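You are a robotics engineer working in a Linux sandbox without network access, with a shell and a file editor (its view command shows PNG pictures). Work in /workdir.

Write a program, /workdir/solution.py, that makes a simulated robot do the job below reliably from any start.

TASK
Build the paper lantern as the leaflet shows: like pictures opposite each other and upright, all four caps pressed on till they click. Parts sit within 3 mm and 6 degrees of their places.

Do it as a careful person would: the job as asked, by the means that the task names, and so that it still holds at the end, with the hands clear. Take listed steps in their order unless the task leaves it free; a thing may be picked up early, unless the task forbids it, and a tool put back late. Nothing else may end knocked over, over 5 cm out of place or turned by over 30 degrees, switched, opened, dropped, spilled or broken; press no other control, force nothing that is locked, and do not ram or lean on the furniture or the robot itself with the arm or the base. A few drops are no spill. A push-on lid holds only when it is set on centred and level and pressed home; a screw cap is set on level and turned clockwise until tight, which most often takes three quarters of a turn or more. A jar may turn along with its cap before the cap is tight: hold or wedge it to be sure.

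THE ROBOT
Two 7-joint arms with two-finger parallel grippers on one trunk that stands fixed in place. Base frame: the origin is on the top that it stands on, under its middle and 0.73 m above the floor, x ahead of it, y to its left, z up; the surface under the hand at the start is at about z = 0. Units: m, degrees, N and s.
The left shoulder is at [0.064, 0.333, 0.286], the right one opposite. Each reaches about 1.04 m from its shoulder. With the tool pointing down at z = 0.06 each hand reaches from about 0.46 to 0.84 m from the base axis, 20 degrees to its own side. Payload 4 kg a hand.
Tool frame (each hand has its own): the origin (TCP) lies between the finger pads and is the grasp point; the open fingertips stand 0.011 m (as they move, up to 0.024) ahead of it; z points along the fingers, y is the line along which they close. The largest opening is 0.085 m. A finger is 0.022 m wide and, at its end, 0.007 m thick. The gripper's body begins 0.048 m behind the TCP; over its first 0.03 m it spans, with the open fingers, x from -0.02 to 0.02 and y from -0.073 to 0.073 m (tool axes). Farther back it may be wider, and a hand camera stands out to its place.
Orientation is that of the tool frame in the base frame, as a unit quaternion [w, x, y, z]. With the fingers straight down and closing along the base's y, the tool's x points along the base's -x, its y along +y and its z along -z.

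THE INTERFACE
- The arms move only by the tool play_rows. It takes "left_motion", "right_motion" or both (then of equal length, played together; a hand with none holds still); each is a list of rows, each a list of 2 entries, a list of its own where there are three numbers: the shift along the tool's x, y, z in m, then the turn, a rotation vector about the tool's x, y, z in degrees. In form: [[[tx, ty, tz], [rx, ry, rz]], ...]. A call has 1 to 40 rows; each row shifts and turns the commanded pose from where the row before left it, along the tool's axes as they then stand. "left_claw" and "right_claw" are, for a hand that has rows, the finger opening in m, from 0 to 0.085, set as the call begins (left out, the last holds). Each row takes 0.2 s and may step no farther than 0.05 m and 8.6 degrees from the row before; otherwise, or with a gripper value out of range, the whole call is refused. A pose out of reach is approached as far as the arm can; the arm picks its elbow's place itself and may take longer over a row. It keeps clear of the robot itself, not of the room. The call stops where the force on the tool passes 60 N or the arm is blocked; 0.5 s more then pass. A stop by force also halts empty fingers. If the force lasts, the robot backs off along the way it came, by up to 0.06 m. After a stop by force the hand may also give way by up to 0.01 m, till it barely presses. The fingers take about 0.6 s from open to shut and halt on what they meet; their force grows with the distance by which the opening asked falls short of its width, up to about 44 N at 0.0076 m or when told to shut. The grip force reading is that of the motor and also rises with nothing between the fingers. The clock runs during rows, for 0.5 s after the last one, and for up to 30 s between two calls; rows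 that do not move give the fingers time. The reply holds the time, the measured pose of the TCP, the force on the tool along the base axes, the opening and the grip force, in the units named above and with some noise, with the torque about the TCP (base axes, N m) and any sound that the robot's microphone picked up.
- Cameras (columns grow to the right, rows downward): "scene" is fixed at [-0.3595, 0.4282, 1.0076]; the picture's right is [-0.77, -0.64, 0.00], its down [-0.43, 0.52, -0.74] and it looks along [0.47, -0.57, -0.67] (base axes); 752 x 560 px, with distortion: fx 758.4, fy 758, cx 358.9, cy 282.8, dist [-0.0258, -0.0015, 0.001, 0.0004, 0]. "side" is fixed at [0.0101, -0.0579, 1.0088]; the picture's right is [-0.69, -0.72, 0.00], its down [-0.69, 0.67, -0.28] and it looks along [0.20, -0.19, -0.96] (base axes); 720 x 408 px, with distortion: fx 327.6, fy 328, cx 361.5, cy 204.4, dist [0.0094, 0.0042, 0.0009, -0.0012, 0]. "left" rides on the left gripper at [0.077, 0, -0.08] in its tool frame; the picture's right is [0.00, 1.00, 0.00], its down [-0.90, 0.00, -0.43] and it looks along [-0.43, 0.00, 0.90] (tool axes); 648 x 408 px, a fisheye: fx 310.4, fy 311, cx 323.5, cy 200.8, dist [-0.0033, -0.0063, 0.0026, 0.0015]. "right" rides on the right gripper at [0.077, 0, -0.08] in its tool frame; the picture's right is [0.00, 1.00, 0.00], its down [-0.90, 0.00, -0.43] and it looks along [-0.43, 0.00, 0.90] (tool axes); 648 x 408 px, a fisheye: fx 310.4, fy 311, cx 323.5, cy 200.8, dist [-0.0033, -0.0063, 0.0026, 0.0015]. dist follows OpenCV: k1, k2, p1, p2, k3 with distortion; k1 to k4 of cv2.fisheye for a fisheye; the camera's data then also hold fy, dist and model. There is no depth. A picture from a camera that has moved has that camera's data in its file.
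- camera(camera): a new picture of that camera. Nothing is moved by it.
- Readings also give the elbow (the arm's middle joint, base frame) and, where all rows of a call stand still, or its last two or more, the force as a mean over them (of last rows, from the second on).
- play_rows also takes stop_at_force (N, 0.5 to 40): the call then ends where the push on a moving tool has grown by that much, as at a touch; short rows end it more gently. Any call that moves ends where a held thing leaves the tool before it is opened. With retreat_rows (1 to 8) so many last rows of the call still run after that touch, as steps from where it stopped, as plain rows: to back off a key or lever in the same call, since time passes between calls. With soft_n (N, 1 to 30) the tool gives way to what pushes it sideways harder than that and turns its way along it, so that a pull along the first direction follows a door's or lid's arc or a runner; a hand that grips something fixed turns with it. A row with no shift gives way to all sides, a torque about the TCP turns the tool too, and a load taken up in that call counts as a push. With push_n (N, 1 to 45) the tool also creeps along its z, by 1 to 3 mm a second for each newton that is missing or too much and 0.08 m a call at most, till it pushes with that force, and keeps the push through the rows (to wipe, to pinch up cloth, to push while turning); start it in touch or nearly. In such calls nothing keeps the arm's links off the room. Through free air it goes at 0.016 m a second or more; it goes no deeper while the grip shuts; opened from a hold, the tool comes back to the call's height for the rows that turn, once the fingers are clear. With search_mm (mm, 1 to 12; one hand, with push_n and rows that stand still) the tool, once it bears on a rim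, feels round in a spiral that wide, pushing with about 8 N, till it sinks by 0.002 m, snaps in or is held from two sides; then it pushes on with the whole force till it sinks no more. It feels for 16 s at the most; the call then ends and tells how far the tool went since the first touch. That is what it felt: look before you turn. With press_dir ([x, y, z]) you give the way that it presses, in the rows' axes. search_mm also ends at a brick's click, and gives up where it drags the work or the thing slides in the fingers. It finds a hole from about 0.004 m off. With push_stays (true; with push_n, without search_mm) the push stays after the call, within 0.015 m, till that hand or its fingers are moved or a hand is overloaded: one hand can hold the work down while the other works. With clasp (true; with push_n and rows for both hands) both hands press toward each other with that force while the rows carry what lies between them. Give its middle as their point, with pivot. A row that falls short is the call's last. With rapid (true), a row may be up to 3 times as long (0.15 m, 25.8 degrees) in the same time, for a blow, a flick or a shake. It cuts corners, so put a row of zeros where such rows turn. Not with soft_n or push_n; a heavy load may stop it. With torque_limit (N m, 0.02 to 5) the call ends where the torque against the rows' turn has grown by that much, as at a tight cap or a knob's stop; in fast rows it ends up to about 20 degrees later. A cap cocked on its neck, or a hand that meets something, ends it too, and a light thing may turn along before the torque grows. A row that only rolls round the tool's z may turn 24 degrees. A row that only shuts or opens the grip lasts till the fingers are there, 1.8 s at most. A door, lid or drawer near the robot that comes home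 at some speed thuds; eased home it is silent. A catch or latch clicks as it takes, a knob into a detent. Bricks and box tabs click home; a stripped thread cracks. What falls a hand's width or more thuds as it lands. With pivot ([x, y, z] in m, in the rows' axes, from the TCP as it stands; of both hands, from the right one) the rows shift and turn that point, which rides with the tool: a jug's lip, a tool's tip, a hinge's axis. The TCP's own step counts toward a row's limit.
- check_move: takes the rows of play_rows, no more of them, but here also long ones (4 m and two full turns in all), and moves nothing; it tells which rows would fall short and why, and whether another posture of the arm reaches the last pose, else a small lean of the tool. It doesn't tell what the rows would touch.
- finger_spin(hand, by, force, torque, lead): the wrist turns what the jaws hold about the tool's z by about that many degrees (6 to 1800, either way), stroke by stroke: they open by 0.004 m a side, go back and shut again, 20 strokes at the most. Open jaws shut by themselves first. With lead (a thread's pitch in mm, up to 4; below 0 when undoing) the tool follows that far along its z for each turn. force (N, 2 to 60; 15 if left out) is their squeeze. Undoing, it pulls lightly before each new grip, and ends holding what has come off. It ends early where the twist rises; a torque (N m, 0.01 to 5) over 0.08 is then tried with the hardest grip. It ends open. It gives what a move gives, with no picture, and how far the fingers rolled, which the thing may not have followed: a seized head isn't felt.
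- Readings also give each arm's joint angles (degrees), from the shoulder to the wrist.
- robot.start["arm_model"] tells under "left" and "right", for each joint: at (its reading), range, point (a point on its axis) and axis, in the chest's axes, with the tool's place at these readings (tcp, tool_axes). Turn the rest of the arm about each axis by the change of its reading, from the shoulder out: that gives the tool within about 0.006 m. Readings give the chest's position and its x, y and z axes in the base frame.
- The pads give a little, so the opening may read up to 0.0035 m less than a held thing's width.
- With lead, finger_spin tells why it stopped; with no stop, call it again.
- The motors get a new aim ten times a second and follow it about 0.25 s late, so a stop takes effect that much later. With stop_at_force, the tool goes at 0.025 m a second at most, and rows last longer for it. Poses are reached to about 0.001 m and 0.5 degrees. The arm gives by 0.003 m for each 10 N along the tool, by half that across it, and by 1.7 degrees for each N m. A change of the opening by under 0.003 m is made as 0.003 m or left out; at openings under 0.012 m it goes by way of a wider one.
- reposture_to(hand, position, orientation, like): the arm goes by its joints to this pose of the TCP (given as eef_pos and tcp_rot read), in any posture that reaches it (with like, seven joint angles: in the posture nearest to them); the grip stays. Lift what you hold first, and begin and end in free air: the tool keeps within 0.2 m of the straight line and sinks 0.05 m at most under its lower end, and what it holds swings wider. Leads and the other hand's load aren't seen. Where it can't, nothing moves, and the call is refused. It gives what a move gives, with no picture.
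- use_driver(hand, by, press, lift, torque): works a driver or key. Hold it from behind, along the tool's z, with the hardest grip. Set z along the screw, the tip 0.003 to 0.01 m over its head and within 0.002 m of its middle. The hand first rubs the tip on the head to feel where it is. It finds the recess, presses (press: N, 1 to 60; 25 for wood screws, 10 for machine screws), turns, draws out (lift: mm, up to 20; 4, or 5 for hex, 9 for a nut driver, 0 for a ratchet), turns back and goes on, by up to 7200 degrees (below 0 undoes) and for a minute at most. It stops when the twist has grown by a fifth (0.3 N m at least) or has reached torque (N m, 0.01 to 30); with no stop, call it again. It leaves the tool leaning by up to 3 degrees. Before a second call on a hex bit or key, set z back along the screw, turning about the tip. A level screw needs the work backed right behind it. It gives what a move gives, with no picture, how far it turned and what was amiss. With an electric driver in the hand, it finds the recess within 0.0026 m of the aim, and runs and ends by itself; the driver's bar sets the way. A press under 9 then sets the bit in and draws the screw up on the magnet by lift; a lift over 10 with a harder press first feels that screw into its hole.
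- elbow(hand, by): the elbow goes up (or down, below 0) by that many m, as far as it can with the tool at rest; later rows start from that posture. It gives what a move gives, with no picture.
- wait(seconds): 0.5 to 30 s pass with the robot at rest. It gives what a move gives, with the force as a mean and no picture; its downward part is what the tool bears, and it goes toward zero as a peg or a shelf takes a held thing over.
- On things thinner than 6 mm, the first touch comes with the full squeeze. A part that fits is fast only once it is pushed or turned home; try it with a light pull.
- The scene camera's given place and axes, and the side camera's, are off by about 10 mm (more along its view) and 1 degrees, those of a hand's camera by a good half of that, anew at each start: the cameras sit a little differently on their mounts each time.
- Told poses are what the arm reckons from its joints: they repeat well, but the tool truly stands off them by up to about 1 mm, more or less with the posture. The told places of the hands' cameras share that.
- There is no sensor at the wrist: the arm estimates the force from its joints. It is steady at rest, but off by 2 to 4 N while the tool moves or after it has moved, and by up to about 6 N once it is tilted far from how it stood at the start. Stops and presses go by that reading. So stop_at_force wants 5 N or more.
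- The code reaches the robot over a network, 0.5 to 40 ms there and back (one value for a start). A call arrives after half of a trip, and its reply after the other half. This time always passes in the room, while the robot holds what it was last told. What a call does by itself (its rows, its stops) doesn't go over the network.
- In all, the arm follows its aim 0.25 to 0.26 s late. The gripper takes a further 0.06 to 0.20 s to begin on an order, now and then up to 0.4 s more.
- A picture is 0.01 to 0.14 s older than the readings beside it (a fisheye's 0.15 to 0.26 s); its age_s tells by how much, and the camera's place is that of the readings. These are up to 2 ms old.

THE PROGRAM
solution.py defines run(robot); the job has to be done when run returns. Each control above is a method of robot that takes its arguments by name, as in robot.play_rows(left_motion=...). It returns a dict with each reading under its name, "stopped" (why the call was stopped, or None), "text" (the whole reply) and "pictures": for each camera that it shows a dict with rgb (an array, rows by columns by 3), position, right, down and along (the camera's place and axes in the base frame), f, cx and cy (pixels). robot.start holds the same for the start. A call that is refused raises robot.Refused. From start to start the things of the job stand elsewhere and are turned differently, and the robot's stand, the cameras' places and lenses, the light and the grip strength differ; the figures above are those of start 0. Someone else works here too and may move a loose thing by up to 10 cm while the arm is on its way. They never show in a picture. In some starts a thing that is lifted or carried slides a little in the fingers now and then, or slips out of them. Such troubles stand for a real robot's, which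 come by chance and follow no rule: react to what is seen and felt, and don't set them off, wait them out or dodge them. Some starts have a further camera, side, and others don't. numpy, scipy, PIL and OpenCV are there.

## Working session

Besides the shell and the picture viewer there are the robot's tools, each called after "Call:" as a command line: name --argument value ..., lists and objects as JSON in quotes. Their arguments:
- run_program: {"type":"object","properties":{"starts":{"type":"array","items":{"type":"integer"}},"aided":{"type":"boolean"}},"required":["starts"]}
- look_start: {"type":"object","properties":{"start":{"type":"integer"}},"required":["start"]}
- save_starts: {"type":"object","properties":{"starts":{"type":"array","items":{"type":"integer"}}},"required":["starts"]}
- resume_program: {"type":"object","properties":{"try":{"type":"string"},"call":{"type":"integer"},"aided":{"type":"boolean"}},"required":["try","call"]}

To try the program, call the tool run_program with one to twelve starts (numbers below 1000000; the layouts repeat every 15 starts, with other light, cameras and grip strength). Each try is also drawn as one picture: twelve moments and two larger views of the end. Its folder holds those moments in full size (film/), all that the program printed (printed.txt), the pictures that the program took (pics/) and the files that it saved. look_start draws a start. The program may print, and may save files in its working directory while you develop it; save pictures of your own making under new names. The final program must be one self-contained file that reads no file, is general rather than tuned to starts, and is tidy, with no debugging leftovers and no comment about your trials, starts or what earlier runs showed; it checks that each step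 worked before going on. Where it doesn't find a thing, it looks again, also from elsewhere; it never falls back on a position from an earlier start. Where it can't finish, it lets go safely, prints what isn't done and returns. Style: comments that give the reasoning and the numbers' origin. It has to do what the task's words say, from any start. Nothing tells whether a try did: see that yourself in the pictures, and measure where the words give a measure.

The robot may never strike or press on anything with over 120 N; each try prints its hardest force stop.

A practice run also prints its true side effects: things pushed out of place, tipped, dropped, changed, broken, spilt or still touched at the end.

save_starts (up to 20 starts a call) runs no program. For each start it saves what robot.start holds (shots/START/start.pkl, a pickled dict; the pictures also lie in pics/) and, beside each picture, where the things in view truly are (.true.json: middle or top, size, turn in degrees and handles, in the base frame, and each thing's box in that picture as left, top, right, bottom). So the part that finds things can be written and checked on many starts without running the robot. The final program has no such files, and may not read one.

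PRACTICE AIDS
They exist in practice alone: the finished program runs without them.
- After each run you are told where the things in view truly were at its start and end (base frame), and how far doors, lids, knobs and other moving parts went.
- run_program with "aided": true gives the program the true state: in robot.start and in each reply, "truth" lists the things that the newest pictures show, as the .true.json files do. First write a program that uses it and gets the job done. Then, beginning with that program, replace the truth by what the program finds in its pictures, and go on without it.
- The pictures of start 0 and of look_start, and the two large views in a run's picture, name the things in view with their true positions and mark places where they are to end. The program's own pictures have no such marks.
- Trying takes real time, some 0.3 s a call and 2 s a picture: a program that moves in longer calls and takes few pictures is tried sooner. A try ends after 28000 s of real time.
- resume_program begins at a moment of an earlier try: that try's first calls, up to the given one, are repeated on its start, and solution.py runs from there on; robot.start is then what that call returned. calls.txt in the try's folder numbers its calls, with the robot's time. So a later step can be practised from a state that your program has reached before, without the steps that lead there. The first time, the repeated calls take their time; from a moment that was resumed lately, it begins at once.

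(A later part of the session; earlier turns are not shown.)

```bash
cd /workdir; cat src/30_vision.py
```

```text
# ----------------------------------------------------------------------------------------- seeing

# Every picture sets its own exposure and white balance, so colours are taken relative to the blue
# table in the same picture, as logarithms: lightness, warmth (red over blue) and greenness.
# Each range is (starts, full, full, ends) and was read off pictures under many lights.
ANY = (-99, -98, 98, 99)
COLOURS = {
    'table': ((-1.6, -1.2, 0.3, 0.5), (-0.45, -0.3, 0.18, 0.32), (-0.12, -0.07, 0.07, 0.12)),
    'brown': ((-99, -98, -0.45, -0.25), (0.3, 0.48, 0.92, 1.06), (-0.25, -0.18, 0.0, 0.04)),
    'hole': ((-99, -98, -1.35, -1.0), ANY, ANY),
    'orange': ((-1.8, -1.4, 0.05, 0.25), (0.88, 1.04, 1.6, 1.9), (-0.16, -0.1, 0.03, 0.08)),
    'wood': ((-1.2, -0.7, 98, 99), (0.3, 0.45, 1.1, 1.3), (-0.045, -0.01, 0.16, 0.22)),
    'white': ((-0.35, 0.05, 98, 99), (0.18, 0.3, 0.62, 0.74), (-0.12, -0.07, 0.08, 0.13)),
    'toadstool': ((-2.5, -2.0, 0.1, 0.4), (0.9, 1.15, 98, 99), (-99, -98, -0.25, -0.13)),
    'flame': ((-1.5, -1.0, 98, 99), (0.7, 1.0, 98, 99), ANY),
    'fir': ((-2.8, -2.3, -0.1, 0.2), (-0.4, -0.2, 0.7, 0.9), (0.12, 0.22, 98, 99)),
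}
COARSE = 4          # masks are worked out on every fourth pixel


def sample(image, pixels):
    """Values of an image at fractional pixels (rows, columns, 2). Masks are kept in bytes and read 0 to 1."""
    values = cv2.remap(image, pixels.astype(np.float32), None, cv2.INTER_LINEAR, borderMode=cv2.BORDER_CONSTANT)
    return values / np.float32(255) if image.dtype == np.uint8 else values


class View:
    """One picture of a hand's fisheye camera.

    told is where the arm reckons the camera to be; the hand's mount error comes on top of that.
    robot_balls are the parts of the robot that may stand in the picture.
    """

    def __init__(self, picture, hand, robot_balls):
        self.hand, self.robot_balls, self.rgb = hand, robot_balls, picture['rgb']
        self.told = shift(*picture['position'])
        self.told[:3, :3] = Rotation.from_matrix(
            np.array([picture['right'], picture['down'], picture['along']]).T).as_matrix()
        self.focus = np.array([picture['f'], picture['fy']])
        self.centre = np.array([picture['cx'], picture['cy']])
        self.bend = np.r_[np.array(picture['dist'])[::-1], 1]
        rows, columns = self.rgb.shape[:2]
        self.grid = np.stack(np.meshgrid(np.arange(0, columns, COARSE), np.arange(0, rows, COARSE)), -1) + 1.5
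        self.grid_local = np.float32(self.rays(self.grid).reshape(-1, 3) @ self.pose[:3, :3])
        self.clear = self.not_robot()
        smooth = cv2.GaussianBlur(self.rgb.astype(np.float32), (0, 0), 0.7) + 4      # 4 tames the grain in the dark
        blue = np.where(self.clear > 127, smooth[..., 2] - smooth[..., 0], 0)
        table = blue > max(0.6 * np.percentile(blue, 98), 6)
        self.useful = table.mean() > 0.015
        self.image = smooth / (np.median(smooth[table], 0) if self.useful else np.float32((110, 136, 154)))
        self.masks = {}

    @property
    def pose(self):
        return self.told @ self.hand.mount

    @property
    def eye(self):
        return place_of(self.pose)

    def pixels(self, points):
        local = (points - self.eye) @ self.pose[:3, :3]
        side = np.hypot(local[..., 0], local[..., 1]) + 1e-12
        angle = np.minimum(np.arctan2(side, local[..., 2]), 1.5)
        return local[..., :2] * (angle * np.polyval(self.bend, angle ** 2) / side)[..., None] * self.focus + self.centre

    def rays(self, pixels):
        flat = (pixels - self.centre) / self.focus
        angle = bent = length(flat)
        for _ in range(4):
            angle = bent / np.polyval(self.bend, angle ** 2)
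        local = np.concatenate([unit(flat) * np.sin(angle)[..., None], np.cos(angle)[..., None]], -1)
        return local @ self.pose[:3, :3].T

    @property
    def grid_rays(self):
        return self.grid_local @ np.float32(self.pose[:3, :3].T)

    def enlarge(self, coarse):
        mask = cv2.resize(np.uint8(coarse.reshape(self.grid.shape[:2]) * 255), None, fx=COARSE, fy=COARSE)
        return mask[:len(self.rgb), :self.rgb.shape[1]]

    def not_robot(self):
        """Mask of where the picture shows the room: not the robot, and not the black rim round the lens."""
        toward = self.robot_balls[:, :3] - self.eye
        reach = (toward ** 2).sum(1) - (self.robot_balls[:, 3] + self.hand.doubt) ** 2
        hidden = (self.grid_rays @ np.float32(toward[reach > 0]).T > np.sqrt(reach[reach > 0])).any(-1)
        return self.enlarge(~hidden & (length(self.grid - self.centre).ravel() < 0.97 * self.centre[0]))

    def colour(self, name):
        """Mask of the pixels that have a colour, or one of a tuple of colours."""
        if isinstance(name, tuple) and name not in self.masks:
            self.masks[name] = np.max([self.colour(one) for one in name], 0)
        if name not in self.masks:
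            red, green, blue = np.moveaxis(np.log(self.image), -1, 0)
            features = (red + green + blue) / 3, red - blue, green - (red + blue) / 2
            mask = np.prod([np.interp(f, span, (0, 1, 1, 0)) for f, span in zip(features, COLOURS[name])], 0)
            if name == 'brown':         # its shaded sides are too dark to show much hue
                mask = np.maximum(mask, np.interp(features[0], (-1.6, -1.2), (1, 0))
                                  * np.interp(features[1], (0.2, 0.35), (0, 1)))
            self.masks[name] = np.uint8(mask * 255)
        return self.masks[name]

    def unexplained(self, things, table=None):
        """Mask of where the picture shows neither the robot nor one of these things, nor what is off the table."""
        shown = cast(self.eye, self.grid_rays, things)[1] < 0
        if table is not None:
            shown &= cast(self.eye, self.grid_rays, [table])[1] >= 0
        return np.minimum(self.clear, self.enlarge(shown))

    def sees(self, points, things):
        """Whether points on the surface of these things are in sight."""
        toward = points - self.eye
        free = cast(self.eye, unit(toward), things)[0] > length(toward) - 0.002
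        return free & (sample(self.clear, self.pixels(points)[None])[0] > 0.9)


def pieces_of(things):
    return [(thing, solid) for thing in things for solid in thing.solids]


def cast(eye, rays, things):
    """For each ray: how far off the first solid is, and its number in pieces_of (-1 for none)."""
    depth, first = np.full(len(rays), np.inf), np.full(len(rays), -1)
    for number, (thing, solid) in enumerate(pieces_of(things)):
        toward = place_of(thing.pose @ solid.frame) - eye
        reach = toward @ toward - solid.half @ solid.half
        near = np.flatnonzero(rays @ toward > (np.sqrt(reach) if reach > 0 else -np.inf))
        if len(near):
            normals = solid.faces[:, :3] @ thing.pose[:3, :3].T
            outside = normals @ (eye - thing.place) + solid.faces[:, 3]
            closing = rays[near] @ normals.T
            crossing = -outside / np.where(closing == 0, 1e-12, closing)
            enters = np.where(closing < 0, crossing, -np.inf).max(1)
            leaves = np.where(closing >= 0, crossing, np.inf).min(1)
            hit = (0 < enters) & (enters < np.minimum(leaves, depth[near]))
            depth[near[hit]], first[near[hit]] = enters[hit], number
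    return depth, first


def outline(view, group, things, spacing=3.0):
    """Points on the outlines of a group of things where the picture should change colour.

    Gives the points, the outward normals in the picture and the colours within and without.
    """
    pieces, eye = pieces_of(things), view.eye
    points, normals, numbers = [], [], []
    for number, (thing, solid) in enumerate(pieces):
        if thing not in group or solid.colour == 'flame':
            continue
        corners = carry(thing.pose, solid.points)
        ahead = unit(unit(corners - eye).mean(0))
        depth = (corners - eye) @ ahead
        if depth.min() < 0.005:
            continue
        across = unit(np.cross(ahead, view.pose[:3, 0]))
        flat = (corners - eye) @ np.array([np.cross(across, ahead), across]).T / depth[:, None]
        ring = corners[ConvexHull(flat, qhull_options='QJ').vertices]
        sides = np.roll(ring, -1, 0) - ring
        marks = np.r_[0, np.cumsum(length(view.pixels(ring + sides) - view.pixels(ring)) + 1e-9)]
        at = np.interp(np.arange(spacing / 2, marks[-1], spacing), marks, np.arange(len(marks)))
        side = at.astype(int)
        along = ring[side] + sides[side] * (at - side)[:, None]
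        tangent = unit(view.pixels(along + 1e-4 * unit(sides[side])) - view.pixels(along))
        points.append(along)
        normals.append(np.c_[tangent[:, 1], -tangent[:, 0]])
        numbers.append(np.full(len(along), number))
    if not points:
        return np.zeros((0, 3)), np.zeros((0, 2)), np.zeros((2, 0), str)
    points, normals, numbers = np.vstack(points), np.vstack(normals), np.concatenate(numbers)
    probes = view.pixels(points) + normals * np.array([-0.7, 1.0, 3.0])[:, None, None]
    depth, first = (a.reshape(3, -1) for a in cast(eye, view.rays(probes).reshape(-1, 3), things))
    colours = np.array([solid.colour for _, solid in pieces] + ['table'])
    distance = length(points - eye)
    shown = (first[0] == numbers) & (depth[1:] > distance - 0.004).all(0) & (sample(view.clear, probes) > 0.9).all(0)
    shown &= (colours[first[1:]] != colours[numbers]).all(0)
    return points[shown], normals[shown], colours[np.array([numbers, first[2]])[:, shown]]


def edges(view, points, normals, colours, reach):
    """Across each outline point: offsets in pixels, and how much each looks like the edge.

    An edge is a peak of the colour gradient at which the colour within gives way to the one without.
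    """
    steps = np.arange(-reach - 3, reach + 3.1, 0.5)
    lines = view.pixels(points)[:, None] + steps[:, None] * normals[:, None]
    profile, (own, other) = sample(view.image, lines), np.zeros((2,) + lines.shape[:2])
    for masks, names in zip((own, other), colours):
        for name in np.unique(names):
            masks[names == name] = sample(view.colour(name), lines[names == name])
    slope = length(np.roll(profile, -1, 1) - np.roll(profile, 1, 1))
    before, after = np.roll(slope, 1, 1), np.roll(slope, -1, 1)
    peak = (slope > before) & (slope >= after)
    offsets = steps + 0.25 * (before - after) / np.where(peak, before + after - 2 * slope, -1)

    def within(mask):
        return np.maximum(np.roll(mask, 3, 1), np.roll(mask, 5, 1))

    change = within(own - other) - np.minimum(np.roll(own - other, -3, 1), np.roll(own - other, -5, 1))
    strength = peak * np.clip(change, 0, 1) * (0.35 + 0.65 * within(own)) * slope / (slope + 0.05)
    return offsets[:, 6:-6], (strength * (sample(view.clear, lines) > 0.9))[:, 6:-6]


def filling(views, group, things):
    """Of the pixels in which a group of things should show, the share that has their colours, and their number."""
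    owners, right, total = np.array([thing for thing, _ in pieces_of(things)]), 0.0, 0.0
    for view in views:
        near = np.flatnonzero(cast(view.eye, view.grid_rays, group)[1] >= 0)
        shown = owners[cast(view.eye, view.grid_rays[near], things)[1]]
        for thing in set(group) & set(shown):
            pixels = view.grid.reshape(1, -1, 2)[:, near[shown == thing]]
            clear = sample(view.clear, pixels)
            right, total = right + (clear * sample(view.colour(thing.shades), pixels)).sum(), total + clear.sum()
    return right / max(total, 1), total * COARSE ** 2


def sensitivity(view, points, normals, frame):
    """Pixels that each point moves along its normal per shift and turn (radians) of a frame."""
    here = view.pixels(points)
    push = np.stack([((view.pixels(points + 1e-5 * axis) - here) * normals).sum(1) / 1e-5
                     for axis in frame[:3, :3].T], 1)
    return np.c_[push, np.cross(carry(inverse(frame), points), push)]


# How far things may be off, along and about the axes of a frame.
FLAT = (0.01, 0.01, 0, 0, 0, 6)         # on the table
FREE = (0.01, 0.01, 0.01, 8, 8, 8)      # lying on other things
STEADY = (0.002, 0.002, 0, 0, 0, 1)     # on the table, and seen before
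MOUNT = (0.006, 0.006, 0.01, 1, 1, 1)   # a hand's camera, by the robot's description
BLUR = 0.5      # pixels by which an edge may seem to lie too far out or in
WORTH = 0.3     # of one outline point, against an error of one pixel: neighbours share their errors
FEW = 6         # so many outline points tell as much as no evidence
SPECK = 400     # so few pixels of a thing tell nothing about it


class Guess:
    """Things that move together and may be off by spread; the frame's axes are the table's unless given.

    A fit leaves here how many points of their outline are in sight, and the share that met an edge.
    """

    def __init__(self, things, spread=FLAT, frame=None):
        self.things, self.spread = things, spread
        self.local = inverse(things[0].pose) @ (shift(*things[0].middle) if frame is None else frame)
        self.points, self.share = 0, 0.0

    @property
    def frame(self):
        return self.things[0].pose @ self.local


def fit(views, guesses, things, reach=8, hands=()):
    """Moves the guessed things until their outlines lie on the edges in the pictures.

    Edges are sought within reach pixels. The mounts of the cameras of hands are fitted too, and so
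    is the width that blur adds to each outline, which would else pass for nearness.
    Gives the first guess back.
    """
    spreads = np.array([guess.spread for guess in guesses] + [MOUNT] * len(hands), float)
    spreads = np.c_[spreads[:, :3], np.radians(spreads[:, 3:]), np.full(len(spreads), BLUR)]
    total = np.zeros(spreads.shape)
    for reach in (reach, max(3, reach // 2), 3):
        found = []
        for view, (number, guess) in itertools.product(views, enumerate(guesses)):
            points, normals, colours = outline(view, guess.things, things)
            if len(points):
                moves = np.zeros((len(points),) + spreads.shape)
                moves[:, number, :6], moves[:, number, 6] = sensitivity(view, points, normals, guess.frame), 1
                if view.hand in hands:
                    moves[:, len(guesses) + hands.index(view.hand), :6] = -sensitivity(view, points, normals, view.pose)
                found.append(((moves * spreads).reshape(len(points), -1), *edges(view, points, normals, colours, reach),
                              np.full(len(points), number)))
        if not found:
            return guesses[0]
        moves, offsets, strength, numbers = (np.concatenate(column) for column in zip(*found))
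        step, each = np.zeros(spreads.size), np.arange(len(moves))
        for width in np.repeat(np.geomspace(reach / 1.5, 0.7, 6), 2):
            weights = strength / (1 + ((offsets - (moves @ step)[:, None]) / width) ** 2) ** 2
            best = weights.argmax(1)
            weight = weights[each, best] * WORTH
            step = np.linalg.solve(moves.T @ (moves * weight[:, None]) + np.eye(len(step)),
                                   moves.T @ (weight * offsets[each, best]) - total.ravel())
        total[:, :6] += step.reshape(spreads.shape)[:, :6]
        changes = step.reshape(spreads.shape) * spreads
        for guess, change in zip(guesses, changes):
            move_group(guess.things, guess.frame @ nudge(change) @ inverse(guess.local))
        for hand, change in zip(hands, changes[len(guesses):]):
            hand.mount = hand.mount @ nudge(change)
    met = ((strength > 0.2) & (np.abs(offsets - (moves @ step)[:, None]) < 1.3)).any(1)
    for number, guess in enumerate(guesses):
        guess.points = (numbers == number).sum()
        guess.share = met[numbers == number].sum() / max(1, guess.points)
    return guesses[0]


def agreement(views, guess, things):
    """How well a fitted guess agrees with the pictures, from 0 to 1.

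    A thing in its true place reaches 0.55 or more. Where little of its outline stands out, its
    colour has to speak alone.
    """
    share = (guess.share * guess.points + 0.8 * FEW) / (guess.points + FEW)
    return share * filling(views, guess.things, things)[0]


def best_fit(views, group, things, ways, frame=None, bonus=0.1, enough=0.8):
    """Fits a group in several ways, keeps the best and gives its agreement.

    A way is a start pose for the group's first thing, a spread and a reach. The first way is the
    likeliest: it is kept if it agrees well enough, or unless another agrees better by bonus.
    """
    results = []
    for start, spread, reach in ways:
        move_group(group, start)
        guess = fit(views, [Guess(group, spread, frame)], things, reach)
        results.append((agreement(views, guess, things), group[0].pose))
        if results[0][0] > enough:
            break
    score, pose = max(results, key=lambda result: result[0] + bonus * (result is results[0]))
    move_group(group, pose)
    return score


class Map:
    """Pictures laid onto level planes, to search for things whose place is not known."""

    def __init__(self, views, known, middle, radius, cell=0.004, table=None):
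        self.views, self.cell, self.layers = [view for view in views if view.useful], cell, {}
        self.open = [view.unexplained(known, table) for view in self.views]
        steps = np.arange(-radius, radius + cell / 2, cell)
        self.places = np.stack(np.meshgrid(middle[0] + steps, middle[1] + steps), -1)

    def layer(self, colour, height):
        """Share of the views that show this colour at each cell; near views count more."""
        if (colour, height) not in self.layers:
            points = np.dstack([self.places, np.full(self.places.shape[:2], height)])
            seen, total = (0.02 if colour == 'table' else 0.0), 0.025        # hidden cells are most likely table
            for view, mask in zip(self.views, self.open):
                pixels = view.pixels(points)
                weight = sample(mask, pixels) * (0.4 / length(points - view.eye)) ** 3
                seen, total = seen + weight * sample(view.colour(colour), pixels), total + weight
            self.layers[colour, height] = (np.zeros(points.shape[:2]) + seen / total).astype(np.float32)
        return self.layers[colour, height]

    def table(self):
        """The table as a thing: the smallest rectangle round the largest patch that was seen to have its colour."""
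        _, patches, sizes, _ = cv2.connectedComponentsWithStats(np.uint8(self.layer(('table',), 0.0) > 0.7))
        patch = self.places[patches == 1 + sizes[1:, cv2.CC_STAT_AREA].argmax()]
        middle, size, yaw = cv2.minAreaRect(np.float32(patch))
        return Thing('table', on_table(*middle, yaw), solids=[block((*size, FILM), (0, 0, -FILM), 'table')])

    def bare_spots(self):
        """Places with only table within 0.07 m, those nearest to the middle of the map first."""
        size = 2 * round(0.07 / self.cell) + 1
        spots = self.places[cv2.blur(self.layer('table', 0.0), (size, size)) > 0.7]
        return spots[np.argsort(length(spots - self.places.mean((0, 1))))]

    def candidates(self, group, count):
        """Best poses for a group of things that is modelled at the origin, with their scores.

        A cut through a solid has the solid's colour from every side, so cuts at a few heights
        make the pattern; a band of table round it tells a thing from a part of a larger one.
        """
        pieces = [(thing, solid) for thing, solid in pieces_of(group) if solid.colour != 'flame' and not solid.mark]
        corners = [carry(thing.pose, solid.points) for thing, solid in pieces]
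        size = int(length(np.vstack(corners)[:, :2]).max() / self.cell) + 8
        fine = np.stack(np.meshgrid(*[(np.arange(-3 * size - 1, 3 * size + 2)) * self.cell / 3] * 2), -1)
        cuts = {}
        for colour in {solid.colour for _, solid in pieces}:
            heights = np.concatenate([c[:, 2] for c, (_, solid) in zip(corners, pieces) if solid.colour == colour])
            for share in (0.3, 0.8) if np.ptp(heights) > 0.04 else (0.7,):
                height = round(heights.min() + share * np.ptp(heights), 3)
                points = np.dstack([fine, np.full(fine.shape[:2], height)])
                cuts[colour, height] = np.any([solid.holds(carry(inverse(thing.pose), points))
                                               for thing, solid in pieces if solid.colour == colour], 0)
        footprint = np.zeros(fine.shape[:2], np.uint8)
        for c in corners:
            if c[:, 2].min() < 0.005:
                cv2.fillConvexPoly(footprint, cv2.convexHull(np.int32(c[:, :2] * 3 / self.cell + 3 * size + 1.5)), 1)
        away = cv2.distanceTransform(1 - footprint, cv2.DIST_L2, 5) / 3
        cuts['table', 0.0] = (away > 1.5) & (away < 5)
        yaws = np.arange(0, PERIODS.get(group[0].kind, 1), np.degrees(1.5 / size))
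        best, best_yaw = np.zeros(self.places.shape[:2]), np.zeros(self.places.shape[:2])
        for yaw in yaws:
            spin, score = cv2.getRotationMatrix2D((3 * size + 1,) * 2, -yaw, 1), 1
            for key, cut in cuts.items():
                pattern = cv2.resize(cv2.warpAffine(np.float32(cut), spin, cut.shape), (2 * size + 1,) * 2,
                                     interpolation=cv2.INTER_AREA)
                match = cv2.matchTemplate(np.pad(self.layer(*key), size), pattern / pattern.sum(), cv2.TM_CCORR)
                score = score * np.maximum(match, 0) ** (2 if key[0] == 'table' else 1)
            best_yaw[score > best] = yaw
            best = np.maximum(best, score)
        found = []
        for _ in range(count):
            at = np.unravel_index(best.argmax(), best.shape)
            found.append((on_table(*self.places[at], best_yaw[at]), best[at] ** (1 / len(cuts))))
            best[length(self.places - self.places[at]) < max(0.018, 0.3 * size * self.cell)] = 0
        return found

    def landings(self, thing, things, top, count=3):
        """Likeliest poses of a thing that fell, on the table or on other things, below the height top.

        Chance poses are let down onto the model and scored by the colour that they take in, less
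        that round them; the best are varied by less and less.
        """
        chance, core, cell = np.random.default_rng(0), thing.core(), self.cell
        hull = np.vstack([solid.points[::1 + 2 * solid.round] for solid in thing.solids] + [core])
        halo = core[chance.integers(len(core), size=800)] + 0.02 * unit(chance.normal(size=(800, 3)))
        halo = halo[gaps_to([Thing(thing.kind, np.eye(4))], halo, 0, table=False) > 0.008][:len(core)]
        shades = tuple(shade for shade in thing.shades if shade != 'hole')
        volume = np.dstack([self.layer(shades, height) for height in np.arange(cell / 2, top, cell)])
        eye = np.r_[self.places.mean((0, 1)), 50.0]
        downward = unit(np.c_[self.places.reshape(-1, 2), np.zeros(volume[..., 0].size)] - eye)
        ground = np.maximum(0, eye[2] + cast(eye, downward, things)[0] * downward[:, 2]).reshape(volume.shape[:2])

        def cells(points):
            at = np.int32((points - np.r_[self.places[0, 0] - cell / 2, 0]) / cell)[..., (1, 0, 2)]
            return tuple(np.moveaxis(np.clip(at, 0, np.array(volume.shape) - 1), -1, 0))

        volume *= np.arange(cell / 2, top, cell) > ground[..., None]
        found = []
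        for _ in range(count):
            weights = cv2.blur(volume.max(2), (3, 3)).clip(0).ravel().astype(float) ** 6 + 1e-12
            seeds = self.places.reshape(-1, 2)[chance.choice(weights.size, 3000, p=weights / weights.sum())]
            turns = Rotation.from_quat(chance.normal(size=(len(seeds), 4)))
            turns = Rotation.from_matrix([flattened(m) if n % 3 else m for n, m in enumerate(turns.as_matrix())])
            places = seeds - turns.apply(core[chance.integers(len(core), size=len(seeds))] - core.mean(0))[:, :2]
            for spread in np.geomspace(1, 0.1, 7):
                points = (np.vstack([hull, halo]) - core.mean(0)) @ np.swapaxes(turns.as_matrix(), 1, 2)
                points[..., :2] += places[:, None]
                heights = (ground[cells(points)[:2]] - points[..., 2])[:, :len(hull)].max(1)
                points[..., 2] += heights[:, None]
                shown = volume[cells(points[:, len(hull) - len(core):])]
                scores = shown[:, :len(core)].mean(1) - 0.5 * shown[:, len(core):].mean(1)
                best = np.argsort(-scores)[:60]
                pose = shift(*places[best[0]], heights[best[0]]) @ nudge(np.r_[0, 0, 0, turns[best[0]].as_rotvec()])
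                noise = chance.normal(size=(60, 30, 5)) * (np.arange(30) > 0)[:, None] * spread
                noise = noise.reshape(-1, 5) * (0.008, 0.008, 0.1, 0.1, 0.2)
                turns = Rotation.from_rotvec(noise[:, 2:]) * turns[best.repeat(30)]
                places = places[best.repeat(30)] + noise[:, :2]
            found.append(pose @ shift(*-core.mean(0)))
            volume[length(self.places - pose[:2, 3]) < 0.6 * np.ptp(core, axis=0).max() + 0.01] = 0
        return found
```

```bash
cd /workdir; cat dev/trace.py dev/drop.py dev/judge.py dev/common.py dev/build.sh dev/ed.py; cat /tmp/c1.py; ls runs | tail -20
```

```text
# ===== development tracing =====
import pickle as _pk, time as _tm, sys as _sys
np.set_printoptions(precision=3, suppress=True, linewidth=220)
_LOG = {'shots': [], 'truth': None, 't0': _tm.time(), 'log': open('log.txt', 'w')}
def _wrap(cls, name, after):
    f = getattr(cls, name)
    def g(*a, **k):
        r = f(*a, **k); after(r, *a, **k); return r
    setattr(cls, name, g)
class _Spy:
    def __init__(s, r): s.r = r; s.start = r.start; s.Refused = r.Refused; s.n = 0; s.last = r.start
    def __getattr__(s, name):
        def f(**k):
            s.n += 1
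            try: r = getattr(s.r, name)(**k)
            except s.r.Refused as e: print('  REFUSED', name, e); raise
            if r.get('truth'): _LOG['truth'] = r['truth']
            if name == 'camera':
                d = dict(r['pictures'][k['camera']]); cell = _LOG.get('cell')
                d.update(cam=k['camera'], truth=r.get('truth'), n=s.n, state={a: b for a, b in s.last.items() if a not in ('pictures', 'truth', 'text')},
                         tag='/'.join(_sys._getframe(i).f_code.co_name for i in (3, 4)),
                         things=[(t.kind, t.pose.copy(), t.picture, cell.things.index(t.host) if t.host in cell.things else None) for t in cell.things], mounts=[h.mount.copy() for h in cell.hands],
                         held=[None if h.held is None else cell.things.index(h.held) for h in cell.hands])
                d.pop('rgb'); d['file'] = 'pics/%03d_%s.png' % (s.n, k['camera']); _LOG['shots'].append(d)
            elif name == 'check_move':
                if 'every row is in reach' not in r['text']: print('  [%d] CHECK' % s.n, r['text'][:420].replace('\n', ' | '), 'joints', s.last[list(k)[0].split('_')[0] + '_joint angles'])
            else:
                s.last = r
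                h = k.get('hand') or list(k)[0].split('_')[0]
                if h in ('left', 'right'):
                    rows = k.get(h + '_motion') or []; tot = np.sum([x[0] for x in rows], 0) * 1e3 if rows else ''
                    T = next(x for x in _LOG['cell'].hands if x.side == h); _LOG['cell'].readings = r
                    print(s.n, '%.1f' % r['time_s'], h[0], '<'.join(_sys._getframe(i).f_code.co_name for i in range(3, 8) if _sys._getframe(i).f_code.co_name[0] != '<' and _sys._getframe(i).f_code.co_name != 'play'), len(rows), np.round(tot, 1) if rows else '', k.get(h + '_claw', ''), '->', r[h + '_eef_pos'], 'lean %.1f yaw %.1f' % (lean_of(T.tool), yaw_of(T.tool)),
                          'F', r[h + '_contact_force'], 'op', r[h + '_opening'], r[h + '_grasp_force'], 'q', np.round(r[h + '_joint angles']).astype(int).tolist(), r['stopped'] or '', file=_LOG['log'])
                ex = [l[:110] for l in r['text'].split('\n') if not l.startswith(('left_', 'right_', 'chest', 'time_s', 'stopped', 'head pan')) and 'joints allow a turn' not in l]
                if r['stopped'] or ex:
                    h = k.get('hand') or list(k)[0].split('_')[0]
                    print('  [%d] t=%.1f %s' % (s.n, r['time_s'], name), (r['stopped'] or '')[:60], ex, r[h + '_eef_pos'], 'F', r[h + '_contact_force'], r[h + '_opening'], r[h + '_grasp_force'])
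            return r
        return f
_wrap(Cell, '__init__', lambda r, s, robot: _LOG.update(cell=s))
_NAMES = {'base': 'base', 'candle': 'candle', 'post': 'grooved', 'panel': ' panel', 'crown': 'crown', 'cap': 'cap', 'leaflet': 'leaflet', 'panel rack': 'panel rack'}
def _vs(t):
    L = [x for x in _LOG['truth'] or [] if _NAMES.get(t.kind, '?') in x['name']]
    if not L: return ''
    x = min(L, key=lambda x: length(np.array(x['centre']) - t.middle))
    per = {'base': 90, 'crown': 90, 'post': 360, 'leaflet': 360, 'cap': 1, 'candle': 1}.get(t.kind, 180)
    return 'err %s %.1f t%s %s' % (((t.middle - x['centre']) * 1e3).round(1), wrap(yaw_of(t.pose) - x['yaw'], per), x['tilt'], x['name'].split()[0] if t.kind == 'panel' else '')
_best_fit = best_fit
def best_fit(views, group, things, ways, *a, **k):
    old = group[0].middle, group[0].pose
    r = _best_fit(views, group, things, ways, *a, **k)
    who = _sys._getframe(1).f_code.co_name
    if who in ('verify', 'try_at'): who = next(n for n in (_sys._getframe(i).f_code.co_name for i in (2, 3, 4)) if n[0] != '<')
    print('    [%d] %s %s(%d) %.2f by %s %.1f %s' % (_LOG['spy'].n, who, group[0].kind, len(group), r, ((group[0].middle - old[0]) * 1e3).round(1), apart(old[1], group[0].pose)[1], _vs(group[0])))
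    return r
_best = best_move
def best_move(*a, **k):
    t = _tm.process_time(); m = _best(*a, **k)
    if m and _sys._getframe(1).f_code.co_name != 'leads_on': print('MOVE [%d] t=%.0f %s %s %s cost %.0f lean %.0f/%.0f cpu %.1f' % (_LOG['spy'].n, _LOG['spy'].last['time_s'], m.hand.side, m.thing.kind, m.thing.place, m.cost, lean_of(m.thing.pose @ m.grip), lean_of(m.goal @ m.grip), _tm.process_time() - t))
    return m
def _after_cal(r, s, views):
    for h in s.hands: m = step_between(np.eye(4), h.mount); print('  mount', h.side, m[:3] * 1e3, np.degrees(m[3:]))
_wrap(Cell, 'calibrate', _after_cal)
_run = run
def run(robot):
    _LOG['spy'] = _Spy(robot)
    try: _run(_LOG['spy'])
    finally:
        _LOG['log'].close(); _pk.dump(dict(shots=_LOG['shots'], truth=_LOG['truth']), open('shots.pkl', 'wb'))
        for x in _LOG['spy'].r.camera(camera='scene').get('truth') or []:
            print('END', x['name'], x['centre'], x['yaw'], x['tilt'])
        print('real time %.0f s, cpu %.0f s' % (_tm.time() - _LOG['t0'], _tm.process_time())); print(' ' * 3000)


# ===== development: let parts fall on purpose =====
import zlib as _zl
_DROP = {'plan': None, 'count': {}}
_play = Hand.play
def _dropping(self, rows, opening=None, **guards):
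    if _DROP['plan'] is None:
        rng = _DROP['rng'] = np.random.default_rng(_zl.crc32(str(self.cell.robot.start['left_joint angles']).encode() + self.cell.robot.start['pictures']['scene']['rgb'].tobytes()[:5000]))
        _DROP['plan'] = {k: int(rng.integers({'post': 4, 'panel': 4, 'cap': 4}.get(k, 1))) for k in _KINDS(rng)}; print('NOTE plan', _DROP['plan'])
    names = [_sys._getframe(i).f_code.co_name for i in (1, 2, 3)]
    if self.held is not None and names == ['travel', 'go', 'deliver']:
        kind = self.held.kind; n = _DROP['count'][kind] = _DROP['count'].get(kind, -1) + 1
        if _DROP['plan'].get(kind) == n:
            k = int(_DROP['rng'].uniform(0.05, 0.9) * len(rows))
            if k: _play(self, rows[:k])
            print('NOTE dropping', kind, 'at', place_of(self.tool), 'call', _LOG['spy'].n)
            return _play(self, rows[k:k + 2] + [STILL] * 2, HANDLING[kind].width + 0.008)
    return _play(self, rows, opening, **guards)
Hand.play = _dropping
"""Summarise a run folder from the END lines (aided) and the notable trace lines."""
import sys,glob,re,ast,numpy as np
def judge(E):
    B=[e for e in E if e[0]=='lantern base']
    if not B: return 'no truth'
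    c,yaw=np.array(B[0][1]),np.radians(B[0][2]); R=np.array([[np.cos(yaw),np.sin(yaw)],[-np.sin(yaw),np.cos(yaw)]]); bad=[]; pics={}
    for n,p,y,t in E:
        l=R@(np.array(p[:2])-c[:2]); a=np.sort(np.abs(l)); z=p[2]
        want={'battery candle':(0,0,.052),'grooved post':(.058,.058,.097),'toadstool panel':(0,.058,.091),'fir panel':(0,.058,.091),'crown frame':(0,0,.163),'post cap':(.058,.058,.180)}.get(n)
        if not want: continue
        if np.hypot(*(a-want[:2]))>0.003 or abs(z-want[2])>0.0021 or t>4: bad.append((n,p,y,t))
        elif 'panel' in n: pics.setdefault(n,[]).append(l)
        elif n=='grooved post':
            d=(np.degrees(np.arctan2(-l[1],-l[0]))+B[0][2]-45-y+180)%360-180
            if abs(d)>6: bad.append(('post yaw',round(d)))
    for n,L in pics.items():
        if len(L)==2 and np.linalg.norm(L[0]+L[1])>0.01: bad.append((n,'not opposite'))
    return 'OK' if not bad else 'BAD %d %s'%(len(bad),bad[:2])
for d in sorted(glob.glob('/workdir/runs/%s_*'%sys.argv[1]),key=lambda d:int(d.split('start')[-1])):
    L=open(d+'/printed.txt').read().split('\n'); E=[]
    for l in L:
        m=re.match(r'END (.*) (\[.*\]) (\S+) (\S+)',l)
        if m: E.append((m[1],ast.literal_eval(m[2]),float(m[3]),float(m[4])))
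    print('==',d.split('/')[-1],judge(E),[l for l in L if l.startswith('real')])
    for l in L:
        if l.startswith(('Going','Not fin','Cannot','Not done','A ','The ','While','Trace','  REFUSED','NOTE')) or 'CHECK' in l or 'Error' in l or ('heard' in l and 'snap' not in l) or 'left the tool' in l or 'PRESS False' in l: print('   ',l[:int(sys.argv[2]) if len(sys.argv)>2 else 200])
import sys,pickle,json,glob,time,os; sys.path.insert(0,'/workdir'); sys.path.insert(0,'/workdir/dev')
from solution import *
from mont import mont
np.set_printoptions(precision=3,suppress=True,linewidth=200)
NAMES={'lantern base':'base','battery candle':'candle','grooved post':'post','toadstool panel':'panel','fir panel':'panel','crown frame':'crown','post cap':'cap','panel rack':'panel rack','paper lantern leaflet':'leaflet'}
def truth_things(L,racks=True):
    T=[]
    for t in L:
        k=NAMES.get(t['name'])
        if not k: continue
        c=t['centre']; th=Thing(k,on_table(c[0],c[1],t['yaw'],c[2]-t['size'][2]/2 if k in('post','panel') or c[2]>0.04 and k!='leaflet' else 0))
        if k=='panel': th.picture=t['name'].split()[0]
        T.append(th)
    P=[t for t in T if t.kind=='post']
    if racks and len(P)==4:
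        xy=np.array([p.place[:2] for p in P]); d=np.linalg.svd(xy-xy.mean(0))[2][0]
        T.append(Thing('post rack',on_table(*xy.mean(0),np.degrees(np.arctan2(d[1],d[0])))))
    return T
def seat_up(T):
    for t in T:
        R=[r for r in T if r.kind==t.kind+' rack']
        if R: t.seat=Seat(R[0],inverse(R[0].pose)@t.pose,SEATS[R[0].kind][t.kind][1])
    return T
def layout(s):
    seen={}
    files=[f for ss in range(s%15,60,15) for f in glob.glob(f'/workdir/shots/{ss}/pics/*.true.json')]
    L=[t for f in files for t in json.load(open(f))['things']]
    for f in glob.glob('/workdir/dev/extra_truth/%d_*.json'%(s%15)): L+=json.load(open(f))
    for t in L:
        if not any(k[0]==t['name'] and np.linalg.norm(np.array(k[1])-t['centre'])<0.01 for k in seen): seen[(t['name'],tuple(t['centre']))]=t
    return truth_things(list(seen.values()))
def draw(view,things,scale=2,im=None,col=(255,0,255)):
    if im is None: im=cv2.resize(view.rgb,None,fx=scale,fy=scale,interpolation=cv2.INTER_CUBIC)[:,:,::-1].copy()
    for th in things:
        for s in th.solids:
            P=carry(th.pose,s.points); eye=place_of(view.pose); d=unit(P.mean(0)-eye); a=unit(np.cross(d,[0.3,0.5,0.8])); b=np.cross(d,a)
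            r=P-eye; z=r@d
            if z.min()<=0.001: continue
            h=ConvexHull(np.c_[r@a/z,r@b/z]).vertices
            for i,j in zip(h,np.roll(h,1)):
                uv=view.pixels(np.linspace(P[i],P[j],8)); cv2.polylines(im,[np.int32(((uv+.5)*scale-.5)*16)],False,col,1,cv2.LINE_AA,4)
    return im
_m=pickle.load(open('/workdir/shots/0/start.pkl','rb'))
ARMS={k:Arm(_m['arm_model'][k],np.array(_m['chest position'])) for k in('left','right')}
class FakeHand:
    def __init__(s): s.mount=np.eye(4); s.doubt=0.007
def tool_of(st,h):
    w,x,y,z=st[h+'_tcp_rot']; T=shift(*st[h+'_eef_pos']); T[:3,:3]=Rotation.from_quat([x,y,z,w]).as_matrix(); return T
def mkview(d,hands):
    h=d['cam']; st=d['state']; B=[]
    for k,a in ARMS.items():
        hb=hand_balls(st[k+'_opening']); p,r=a.balls(np.array(st[k+'_joint angles'])*a.signs,hb); p[:len(hb)]=carry(tool_of(st,k),hb[:,:3])
        B+=[np.c_[p,r],np.c_[np.linspace(a.foot,a.shoulder,8),np.full(8,0.05)]]
    for a,b,r in Room.MAST: B.append(np.c_[np.linspace(a,b,25),np.full(25,r)])
    return View(d,hands[h],np.vstack(B))
def classim(v):
    C={'table':(255,128,0),'brown':(0,0,255),'orange':(0,200,255),'wood':(0,255,0),'white':(255,0,255)}
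    im=sum(v.colour(k)[...,None]/255*np.array(c) for k,c in C.items())
    return np.uint8(np.clip(im,0,255)*(0.3+0.7*v.clear[...,None]/255))
def full_layout(s):
    T=layout(s)
    if not any(t.kind=='panel rack' for t in T):
        P=[t for t in T if t.kind=='panel']; c=np.mean([p.place for p in P],0); T.append(Thing('panel rack',on_table(c[0],c[1],yaw_of(P[0].pose))))
    return seat_up(T)
PARK={'left':np.array([70,5,0,75,0,100,0.]),'right':np.array([-70,5,0,75,0,100,0.])}

class PlanHand:
    def __init__(s,side,T): s.side=side; s.arm=ARMS[side]; s.T=T; s.held=None; s.avoids=lambda t:False
    def room(s,without=(),planning=True):
        o='left' if s.side=='right' else 'right'; P={'left':np.array([75,5,0,75,0,100,0.]),'right':np.array([-75,5,0,75,0,100,0.])}
        return Room(s.arm,[t for t in s.T if t not in without],ARMS[o],P[o])
def load(run):
    d=pickle.load(open(f'/workdir/runs/{run}/shots.pkl','rb'))
    F=sorted([f for f in os.listdir(f'/workdir/runs/{run}/pics') if f.endswith('.png') and not f.startswith('000')],key=lambda f:int(f.split('_')[0]))
    F=F[len(F)-len(d['shots'])-(1 if F[-1].endswith('scene.png') and d['shots'][-1]['cam']!='scene' else 0):]
    for s,f in zip(d['shots'],F): s['run']=run; s['file']='pics/'+f; assert s['cam'] in f,(s['n'],f)
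    return {s['n']:s for s in d['shots'] if s['cam'] in('left','right')}
def shot(s):
    H={k:FakeHand() for k in('left','right')}
    for k,m in zip(H,s['mounts']): H[k].mount=m.copy(); H[k].doubt=0.003
    d=dict(s); d['rgb']=cv2.imread(f"/workdir/runs/{s['run']}/{s['file']}")[:,:,::-1].copy()
    T=[]
    for k,p,pic,host in s['things']: t=Thing(k,p.copy()); t.picture=pic; T.append(t)
    for t,x in zip(T,s['things']):
        if x[3] is not None: t.seat=Seat(T[x[3]],inverse(T[x[3]].pose)@t.pose,0.014)
    return mkview(d,H),T
def dots(view,group,things,im,scale=2):
    p,n,c=outline(view,group,things)
    if len(p):
        off,st=edges(view,p,n,c,3); met=((st>0.2)&(np.abs(off)<1.3)).any(1)
        for uv,m in zip(view.pixels(p),met): cv2.circle(im,tuple(np.int32((uv+.5)*scale-.5).tolist()),1,(0,255,0) if m else (0,0,255),-1)
    return im
def cell_at(s):
    """A Cell with the model and readings of a saved shot; its robot cannot move."""
    class R: pass
    r=R(); r.start=dict(_m); r.start.update(s['state']); r.Refused=RuntimeError
    c=Cell(r); v,T=shot(s); c.things=T
    for h,m,k in zip(c.hands,s['mounts'],s['held']):
        h.mount=m.copy(); h.doubt=0.003
        if k is not None: h.held=T[k]; h.grip=inverse(T[k].pose)@h.tool
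    for t in T:
        if t.host is not None: t.seat=c.seat_of(t) or t.seat
    g=np.array([(x,y) for x in np.arange(0.1,0.6,0.02) for y in np.arange(-0.6,0.6,0.02)]); c.spots=g[np.argsort(length(g-(0.4,0)))]
    return c
def views_of(S,ns,c):
    H={h.side:h for h in c.hands}; V=[]
    for n in ns:
        d=dict(S[n]); d['rgb']=cv2.imread(f"/workdir/runs/{d['run']}/{d['file']}")[:,:,::-1].copy(); V.append(mkview(d,H))
    return V
def table_of(S):
    ns=list(S); first=[n for n in ns if S[n]['tag'].endswith('fetch')]; c=cell_at(S[max(n for n in ns if n<first[0])])
    return Map(views_of(S,ns[:20],c),c.things,(0.3,0),1.1,0.01).table()
#!/bin/bash
# usage: build.sh [extra file appended]
cd /workdir; cat src/[0-9]*.py "$@" > solution.py; python -c "import ast;ast.parse(open('solution.py').read())"
def sub(path, old, new, count=1):
    path='/workdir/src/'+path if not path.startswith(('/','dev')) else path
    s=open(path).read()
    assert s.count(old)>=1,(path,old[:70])
    open(path,'w').write(s.replace(old,new,count))
def between(path,a,b,new):
    path='/workdir/src/'+path if not path.startswith(('/','dev')) else path
    s=open(path).read(); i=s.index(a); j=s.index(b,i) if b else len(s)
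    open(path,'w').write(s[:i]+new+s[j:])
T,A,V,P,H,C,J='10_things.py 20_arms.py 30_vision.py 40_plans.py 50_hands.py 60_cell.py 70_job.py'.split()
import sys; sys.path.insert(0,'/workdir/dev')
from common import *
ims=[]
for r in sys.argv[1:]:
    S=load(r); n=[n for n in S][-1]; c=cell_at(S[n]); b=Builder(c)
    for p in c.all('panel'): p.picture=p.picture or 'fir'
    name,parts,seats=b.undone()[0]; th=parts[0]
    print(r,name,th.middle,th.pose[:3,2],th.pose[:3,0],[(x['centre'],x['tilt']) for x in S[n]['truth'] if NAMES.get(x['name'])==th.kind and x['tilt']>5])
    for h in c.hands:
        room=h.room([th],planning=True); u=usable_grips(h,room,th)
        print('  ',h.side,'grips',len(grips(th)[0]),'usable',len(u[0]),sorted(set(np.round(lean_of(th.pose@u[0])).tolist())),'moves',[len(list(moves_to(h,room,th,u,s))) for s in seats],'spare',sum(len(list(moves_to(h,room,th,u,s)))>0 for s in c.spare_seats(th)))
    k=[m for m in S if 'view_of' in S[m]['tag'] and any(x['tilt']>5 and NAMES.get(x['name'])==th.kind for x in S[m]['truth'] or [])]
    k=[m for m in k if any(t[0]==th.kind and abs(t[1][2,2])<0.5 for t in S[m]['things'])][:1] or [n]
    v,T=shot(S[k[0]]); ims.append(dots(v,T,T,v.rgb[:,:,::-1].copy(),1))
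while len(ims)%3: ims.append(ims[0]*0)
cv2.imwrite('/tmp/v.png',np.vstack([np.hstack(ims[i:i+3]) for i in range(0,len(ims),3)]))
018_start3
019_start16
019_start19
019_start22
019_start23
019_start25
020_start31
020_start32
020_start34
020_start35
020_start37
020_start40
021_start30
021_start33
021_start36
021_start38
021_start39
021_start41
021_start42
021_start44
```

```bash
cd /workdir; grep -n "MOVE" runs/021_start41/printed.txt | cut -c1-100; grep -E "put_in" runs/021_start41/log.txt | tail -8 | cut -c1-230; echo; grep -E "<press" runs/020_start31/log.txt | head -5 | cut -c1-200;  grep -E " press<" runs/020_start31/log.txt | head -14 | cut -c1-200
```

```text
35:MOVE [120] t=192 right candle [ 0.593 -0.252  0.   ] cost 3 lean 0/0 cpu 0.2
58:MOVE [171] t=250 left candle [ 0.56  -0.258  0.02 ] cost 97 lean 30/60 cpu 0.2
66:MOVE [210] t=303 left post [ 0.163 -0.054  0.01 ] cost 5 lean 0/0 cpu 0.7
74:MOVE [246] t=339 right post [ 0.199 -0.089  0.01 ] cost 4 lean 0/0 cpu 0.4
96:MOVE [299] t=412 right post [ 0.271 -0.157  0.01 ] cost 3 lean 0/0 cpu 0.3
105:MOVE [335] t=443 right post [ 0.37 -0.08  0.  ] cost 2 lean 0/0 cpu 0.4
113:MOVE [371] t=477 left post [ 0.235 -0.122  0.01 ] cost 1 lean 0/0 cpu 0.1
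121:MOVE [411] t=530 right panel [ 0.565 -0.392  0.006] cost 3 lean 0/0 cpu 0.4
130:MOVE [451] t=581 right panel [ 0.474 -0.492  0.006] cost 3 lean 0/0 cpu 0.7
138:MOVE [487] t=626 right panel [ 0.531 -0.426  0.006] cost 3 lean 0/0 cpu 0.6
146:MOVE [505] t=651 right panel [ 0.5   -0.462  0.006] cost 3 lean 1/0 cpu 0.9

559 717.9 r command<press<advance 3 [0. 0. 0.] 0.0 -> [0.2039, -0.1259, 0.2433] lean 0.3 yaw 120.0 F [1.2, -1.2, 0.5] op 0.0 25.9 q [36, -3, -18, 122, -1, 61, 67] 
564 721.9 r command<feel<press 3 [ 0.3 -0.2 11.8]  -> [0.2038, -0.125, 0.2232] lean 0.2 yaw 119.5 F [-0.6, -1.8, 0.8] op 0.0 26.4 q [36, -1, -19, 125, 0, 56, 65] 
565 723.0 r command<press<advance 3 [0. 0. 0.]  -> [0.2039, -0.1251, 0.2232] lean 0.2 yaw 119.3 F [-0.6, -1.8, 0.7] op 0.0 26.9 q [36, -1, -19, 125, 0, 56, 65] 
566 724.1 r command<press<advance 3 [-0.  -0.6  3. ]  -> [0.2031, -0.1258, 0.2203] lean 0.3 yaw 119.9 F [-1.3, -0.9, -0.3] op 0.0 27.0 q [36, -1, -18, 125, -1, 56, 66] 
567 725.2 r command<press<advance 3 [0.2 0.5 3. ]  -> [0.2035, -0.1256, 0.2172] lean 0.6 yaw 119.9 F [-1.8, -1.9, 0.6] op 0.0 26.5 q [36, -1, -19, 126, 0, 55, 65] 
```

```bash
cd /workdir; for r in 020_start31 020_start34 020_start35 020_start40; do grep -E "feel<put_in" runs/$r/log.txt | awk '{print}' | sed -E 's/.*\[([-0-9. ]*)\] +-> \[([^]]*)\] (lean [0-9.]*).* F (\[[^]]*\]) op ([0-9.]*) ([0-9.]*).*/\1 | \2 \3 \4 \5 \6/' | sed -n '6,11p'; echo; done
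```

```text
  0.8  -0.1 145.8 | 0.2585, -0.1073, 0.1497 lean 0.0 [-0.7, -0.4, 3.5] 0.0051 30.4
  1.4  -0.3 146.5 | 0.2942, -0.2173, 0.1502 lean 0.2 [-1.8, 3.8, 7.9] 0.0051 30.5
 -0.1   0.4 146.  | 0.2204, -0.1796, 0.1493 lean 0.4 [-1.3, 4.3, 7.8] 0.0051 30.7
  0.6  -0.1 146.4 | 0.3319, -0.145, 0.1503 lean 0.4 [0.2, -1.6, 2.3] 0.0051 30.8
 9.9  0.9 37.8 | 0.2983, -0.2198, 0.1844 lean 15.2 [-0.8, -2.6, 1.8] 0.03 32.5
 5.   0.  19.6 | 0.2063, -0.124, 0.1995 lean 14.6 [-0.4, -1.8, 1.6] 0.0207 33.2

  0.6   1.4 145.8 | 0.0478, -0.1475, 0.1503 lean 0.3 [0.6, 1.4, 2.6] 0.0052 34.7
 -0.3  -0.1 146.1 | 0.1628, -0.1772, 0.1495 lean 0.3 [1.8, 3.1, 9.7] 0.0052 34.0
 71.2  -0.3 127.4 | 0.1218, -0.2296, 0.1475 lean 29.5 [-2.8, -4.1, 10.5] 0.0052 34.7
 -0.8  -0.1 145.5 | 0.1099, -0.1115, 0.1503 lean 0.2 [0.6, 0.8, 3.1] 0.0052 34.0
 9.1  0.  37.3 | 0.1654, -0.1726, 0.1854 lean 14.8 [-1.1, -2.3, -0.2] 0.0299 36.1
14.7  0.8 14.  | 0.031, -0.2187, 0.1995 lean 45.1 [5.3, 1.7, 3.5] 0.0215 36.4

-0.2 -0.2 29.  | 0.3295, 0.2718, 0.1487 lean 0.3 [-1.3, 0.8, 1.6] 0.02 26.8
  0.7  -0.  145.9 | 0.3832, 0.291, 0.1504 lean 0.6 [0.9, 1.6, 1.3] 0.0052 24.8
  0.8  -1.3 145.7 | 0.4228, 0.1816, 0.1501 lean 0.4 [-1.9, -1.6, 8.3] 0.0052 25.2
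 -0.4  -0.  145.3 | 0.3489, 0.2163, 0.1499 lean 0.3 [-0.2, 0.0, 6.5] 0.0052 25.4
  0.2  -0.5 146.3 | 0.4593, 0.2568, 0.1492 lean 0.2 [-1.7, 1.5, 1.9] 0.0052 25.3
-0.2 -0.5 39.3 | 0.4242, 0.179, 0.1828 lean 0.5 [-1.5, 0.7, 10.2] 0.03 26.7

  0.4  -0.5 145.8 | 0.162, -0.0988, 0.1506 lean 0.2 [-2.0, 0.4, 1.3] 0.0051 25.1
  1.7  -0.1 146.5 | 0.2788, -0.1093, 0.1502 lean 0.4 [-0.3, -0.1, 1.9] 0.0051 24.8
 -1.5  -0.4 146.5 | 0.2163, -0.1634, 0.1505 lean 0.3 [-0.8, -1.2, 9.2] 0.0051 24.9
  1.    0.1 146.6 | 0.2277, -0.0464, 0.1498 lean 0.2 [-2.3, -1.3, 1.0] 0.0051 24.6
 9.8  0.4 37.7 | 0.2315, -0.0434, 0.1856 lean 14.9 [-0.7, -2.3, 10.0] 0.0301 27.1
13.6 -0.2 14.3 | 0.283, -0.1627, 0.1993 lean 44.9 [-1.0, -0.6, 1.2] 0.0221 26.8
```

```bash
cd /workdir; cat runs/019_*/printed.txt runs/020_*/printed.txt runs/021_*/printed.txt | grep -E "^    \[[0-9]+\] " | python3 -c "
import sys,re,collections,numpy as np
D=collections.defaultdict(list)
for l in sys.stdin:
    m=re.match(r'    \[\d+\] (\w+) ([a-z ]+)\((\d+)\) ([\d.]+)',l)
    if m: D[m[1],m[2]].append(float(m[4]))
for k in sorted(D):
    v=np.sort(D[k]); print(k,len(v),v[:7],np.median(v))
"
```

```text
('best_fit', 'base') 174 [0.04 0.04 0.04 0.05 0.05 0.05 0.05] 0.8
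('best_fit', 'candle') 101 [0.   0.05 0.06 0.07 0.07 0.08 0.08] 0.32
('best_fit', 'cap') 149 [0. 0. 0. 0. 0. 0. 0.] 0.76
('best_fit', 'crown') 15 [0.67 0.71 0.78 0.79 0.81 0.82 0.84] 0.84
('best_fit', 'panel') 59 [0.   0.   0.34 0.36 0.65 0.66 0.67] 0.86
('best_fit', 'panel rack') 78 [0.02 0.02 0.03 0.05 0.05 0.07 0.07] 0.655
('best_fit', 'post') 159 [0.   0.   0.   0.   0.01 0.01 0.01] 0.81
('best_fit', 'post rack') 51 [0.65 0.71 0.71 0.74 0.76 0.76 0.77] 0.87
('fetch', 'candle') 24 [0.   0.52 0.58 0.65 0.69 0.69 0.74] 0.815
('fetch', 'cap') 35 [0.   0.05 0.17 0.19 0.19 0.19 0.19] 0.84
('fetch', 'crown') 8 [0.89 0.9  0.92 0.92 0.95 0.96 0.97] 0.935
('fetch', 'panel') 37 [0.32 0.72 0.75 0.77 0.78 0.84 0.86] 0.97
('fetch', 'panel rack') 37 [0.53 0.55 0.56 0.58 0.59 0.62 0.62] 0.74
('fetch', 'post') 63 [0.75 0.77 0.78 0.79 0.8  0.82 0.83] 0.91
('fetch', 'post rack') 61 [0.72 0.74 0.75 0.8  0.8  0.8  0.8 ] 0.87
('look_at_held', 'base') 152 [0.23 0.45 0.46 0.49 0.5  0.54 0.55] 0.81
('look_at_held', 'candle') 39 [0.37 0.38 0.44 0.52 0.56 0.57 0.58] 0.76
('look_at_held', 'cap') 60 [0.   0.   0.   0.   0.43 0.62 0.65] 0.885
('look_at_held', 'crown') 17 [0.7  0.75 0.76 0.81 0.83 0.83 0.83] 0.84
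('look_at_held', 'panel') 70 [0.48 0.53 0.64 0.75 0.78 0.79 0.79] 0.97
('look_at_held', 'post') 128 [0.47 0.54 0.57 0.61 0.61 0.64 0.64] 0.84
('look_at_held', 'post rack') 2 [0.   0.81] 0.405
('search', 'base') 42 [0.16 0.17 0.18 0.19 0.2  0.21 0.21] 0.27
('search', 'candle') 39 [0.18 0.24 0.25 0.4  0.42 0.44 0.48] 0.65
('search', 'cap') 124 [0.   0.   0.   0.   0.   0.   0.07] 0.745
('search', 'crown') 32 [0.06 0.07 0.07 0.07 0.07 0.08 0.09] 0.12000000000000001
('search', 'leaflet') 42 [0.03 0.03 0.03 0.03 0.03 0.04 0.05] 0.415
('search', 'panel rack') 29 [0.28 0.33 0.34 0.36 0.36 0.37 0.37] 0.44
('search', 'paper box') 36 [0.04 0.08 0.16 0.16 0.16 0.16 0.17] 0.305
('search', 'post rack') 42 [0.32 0.34 0.34 0.35 0.36 0.37 0.37] 0.42
```

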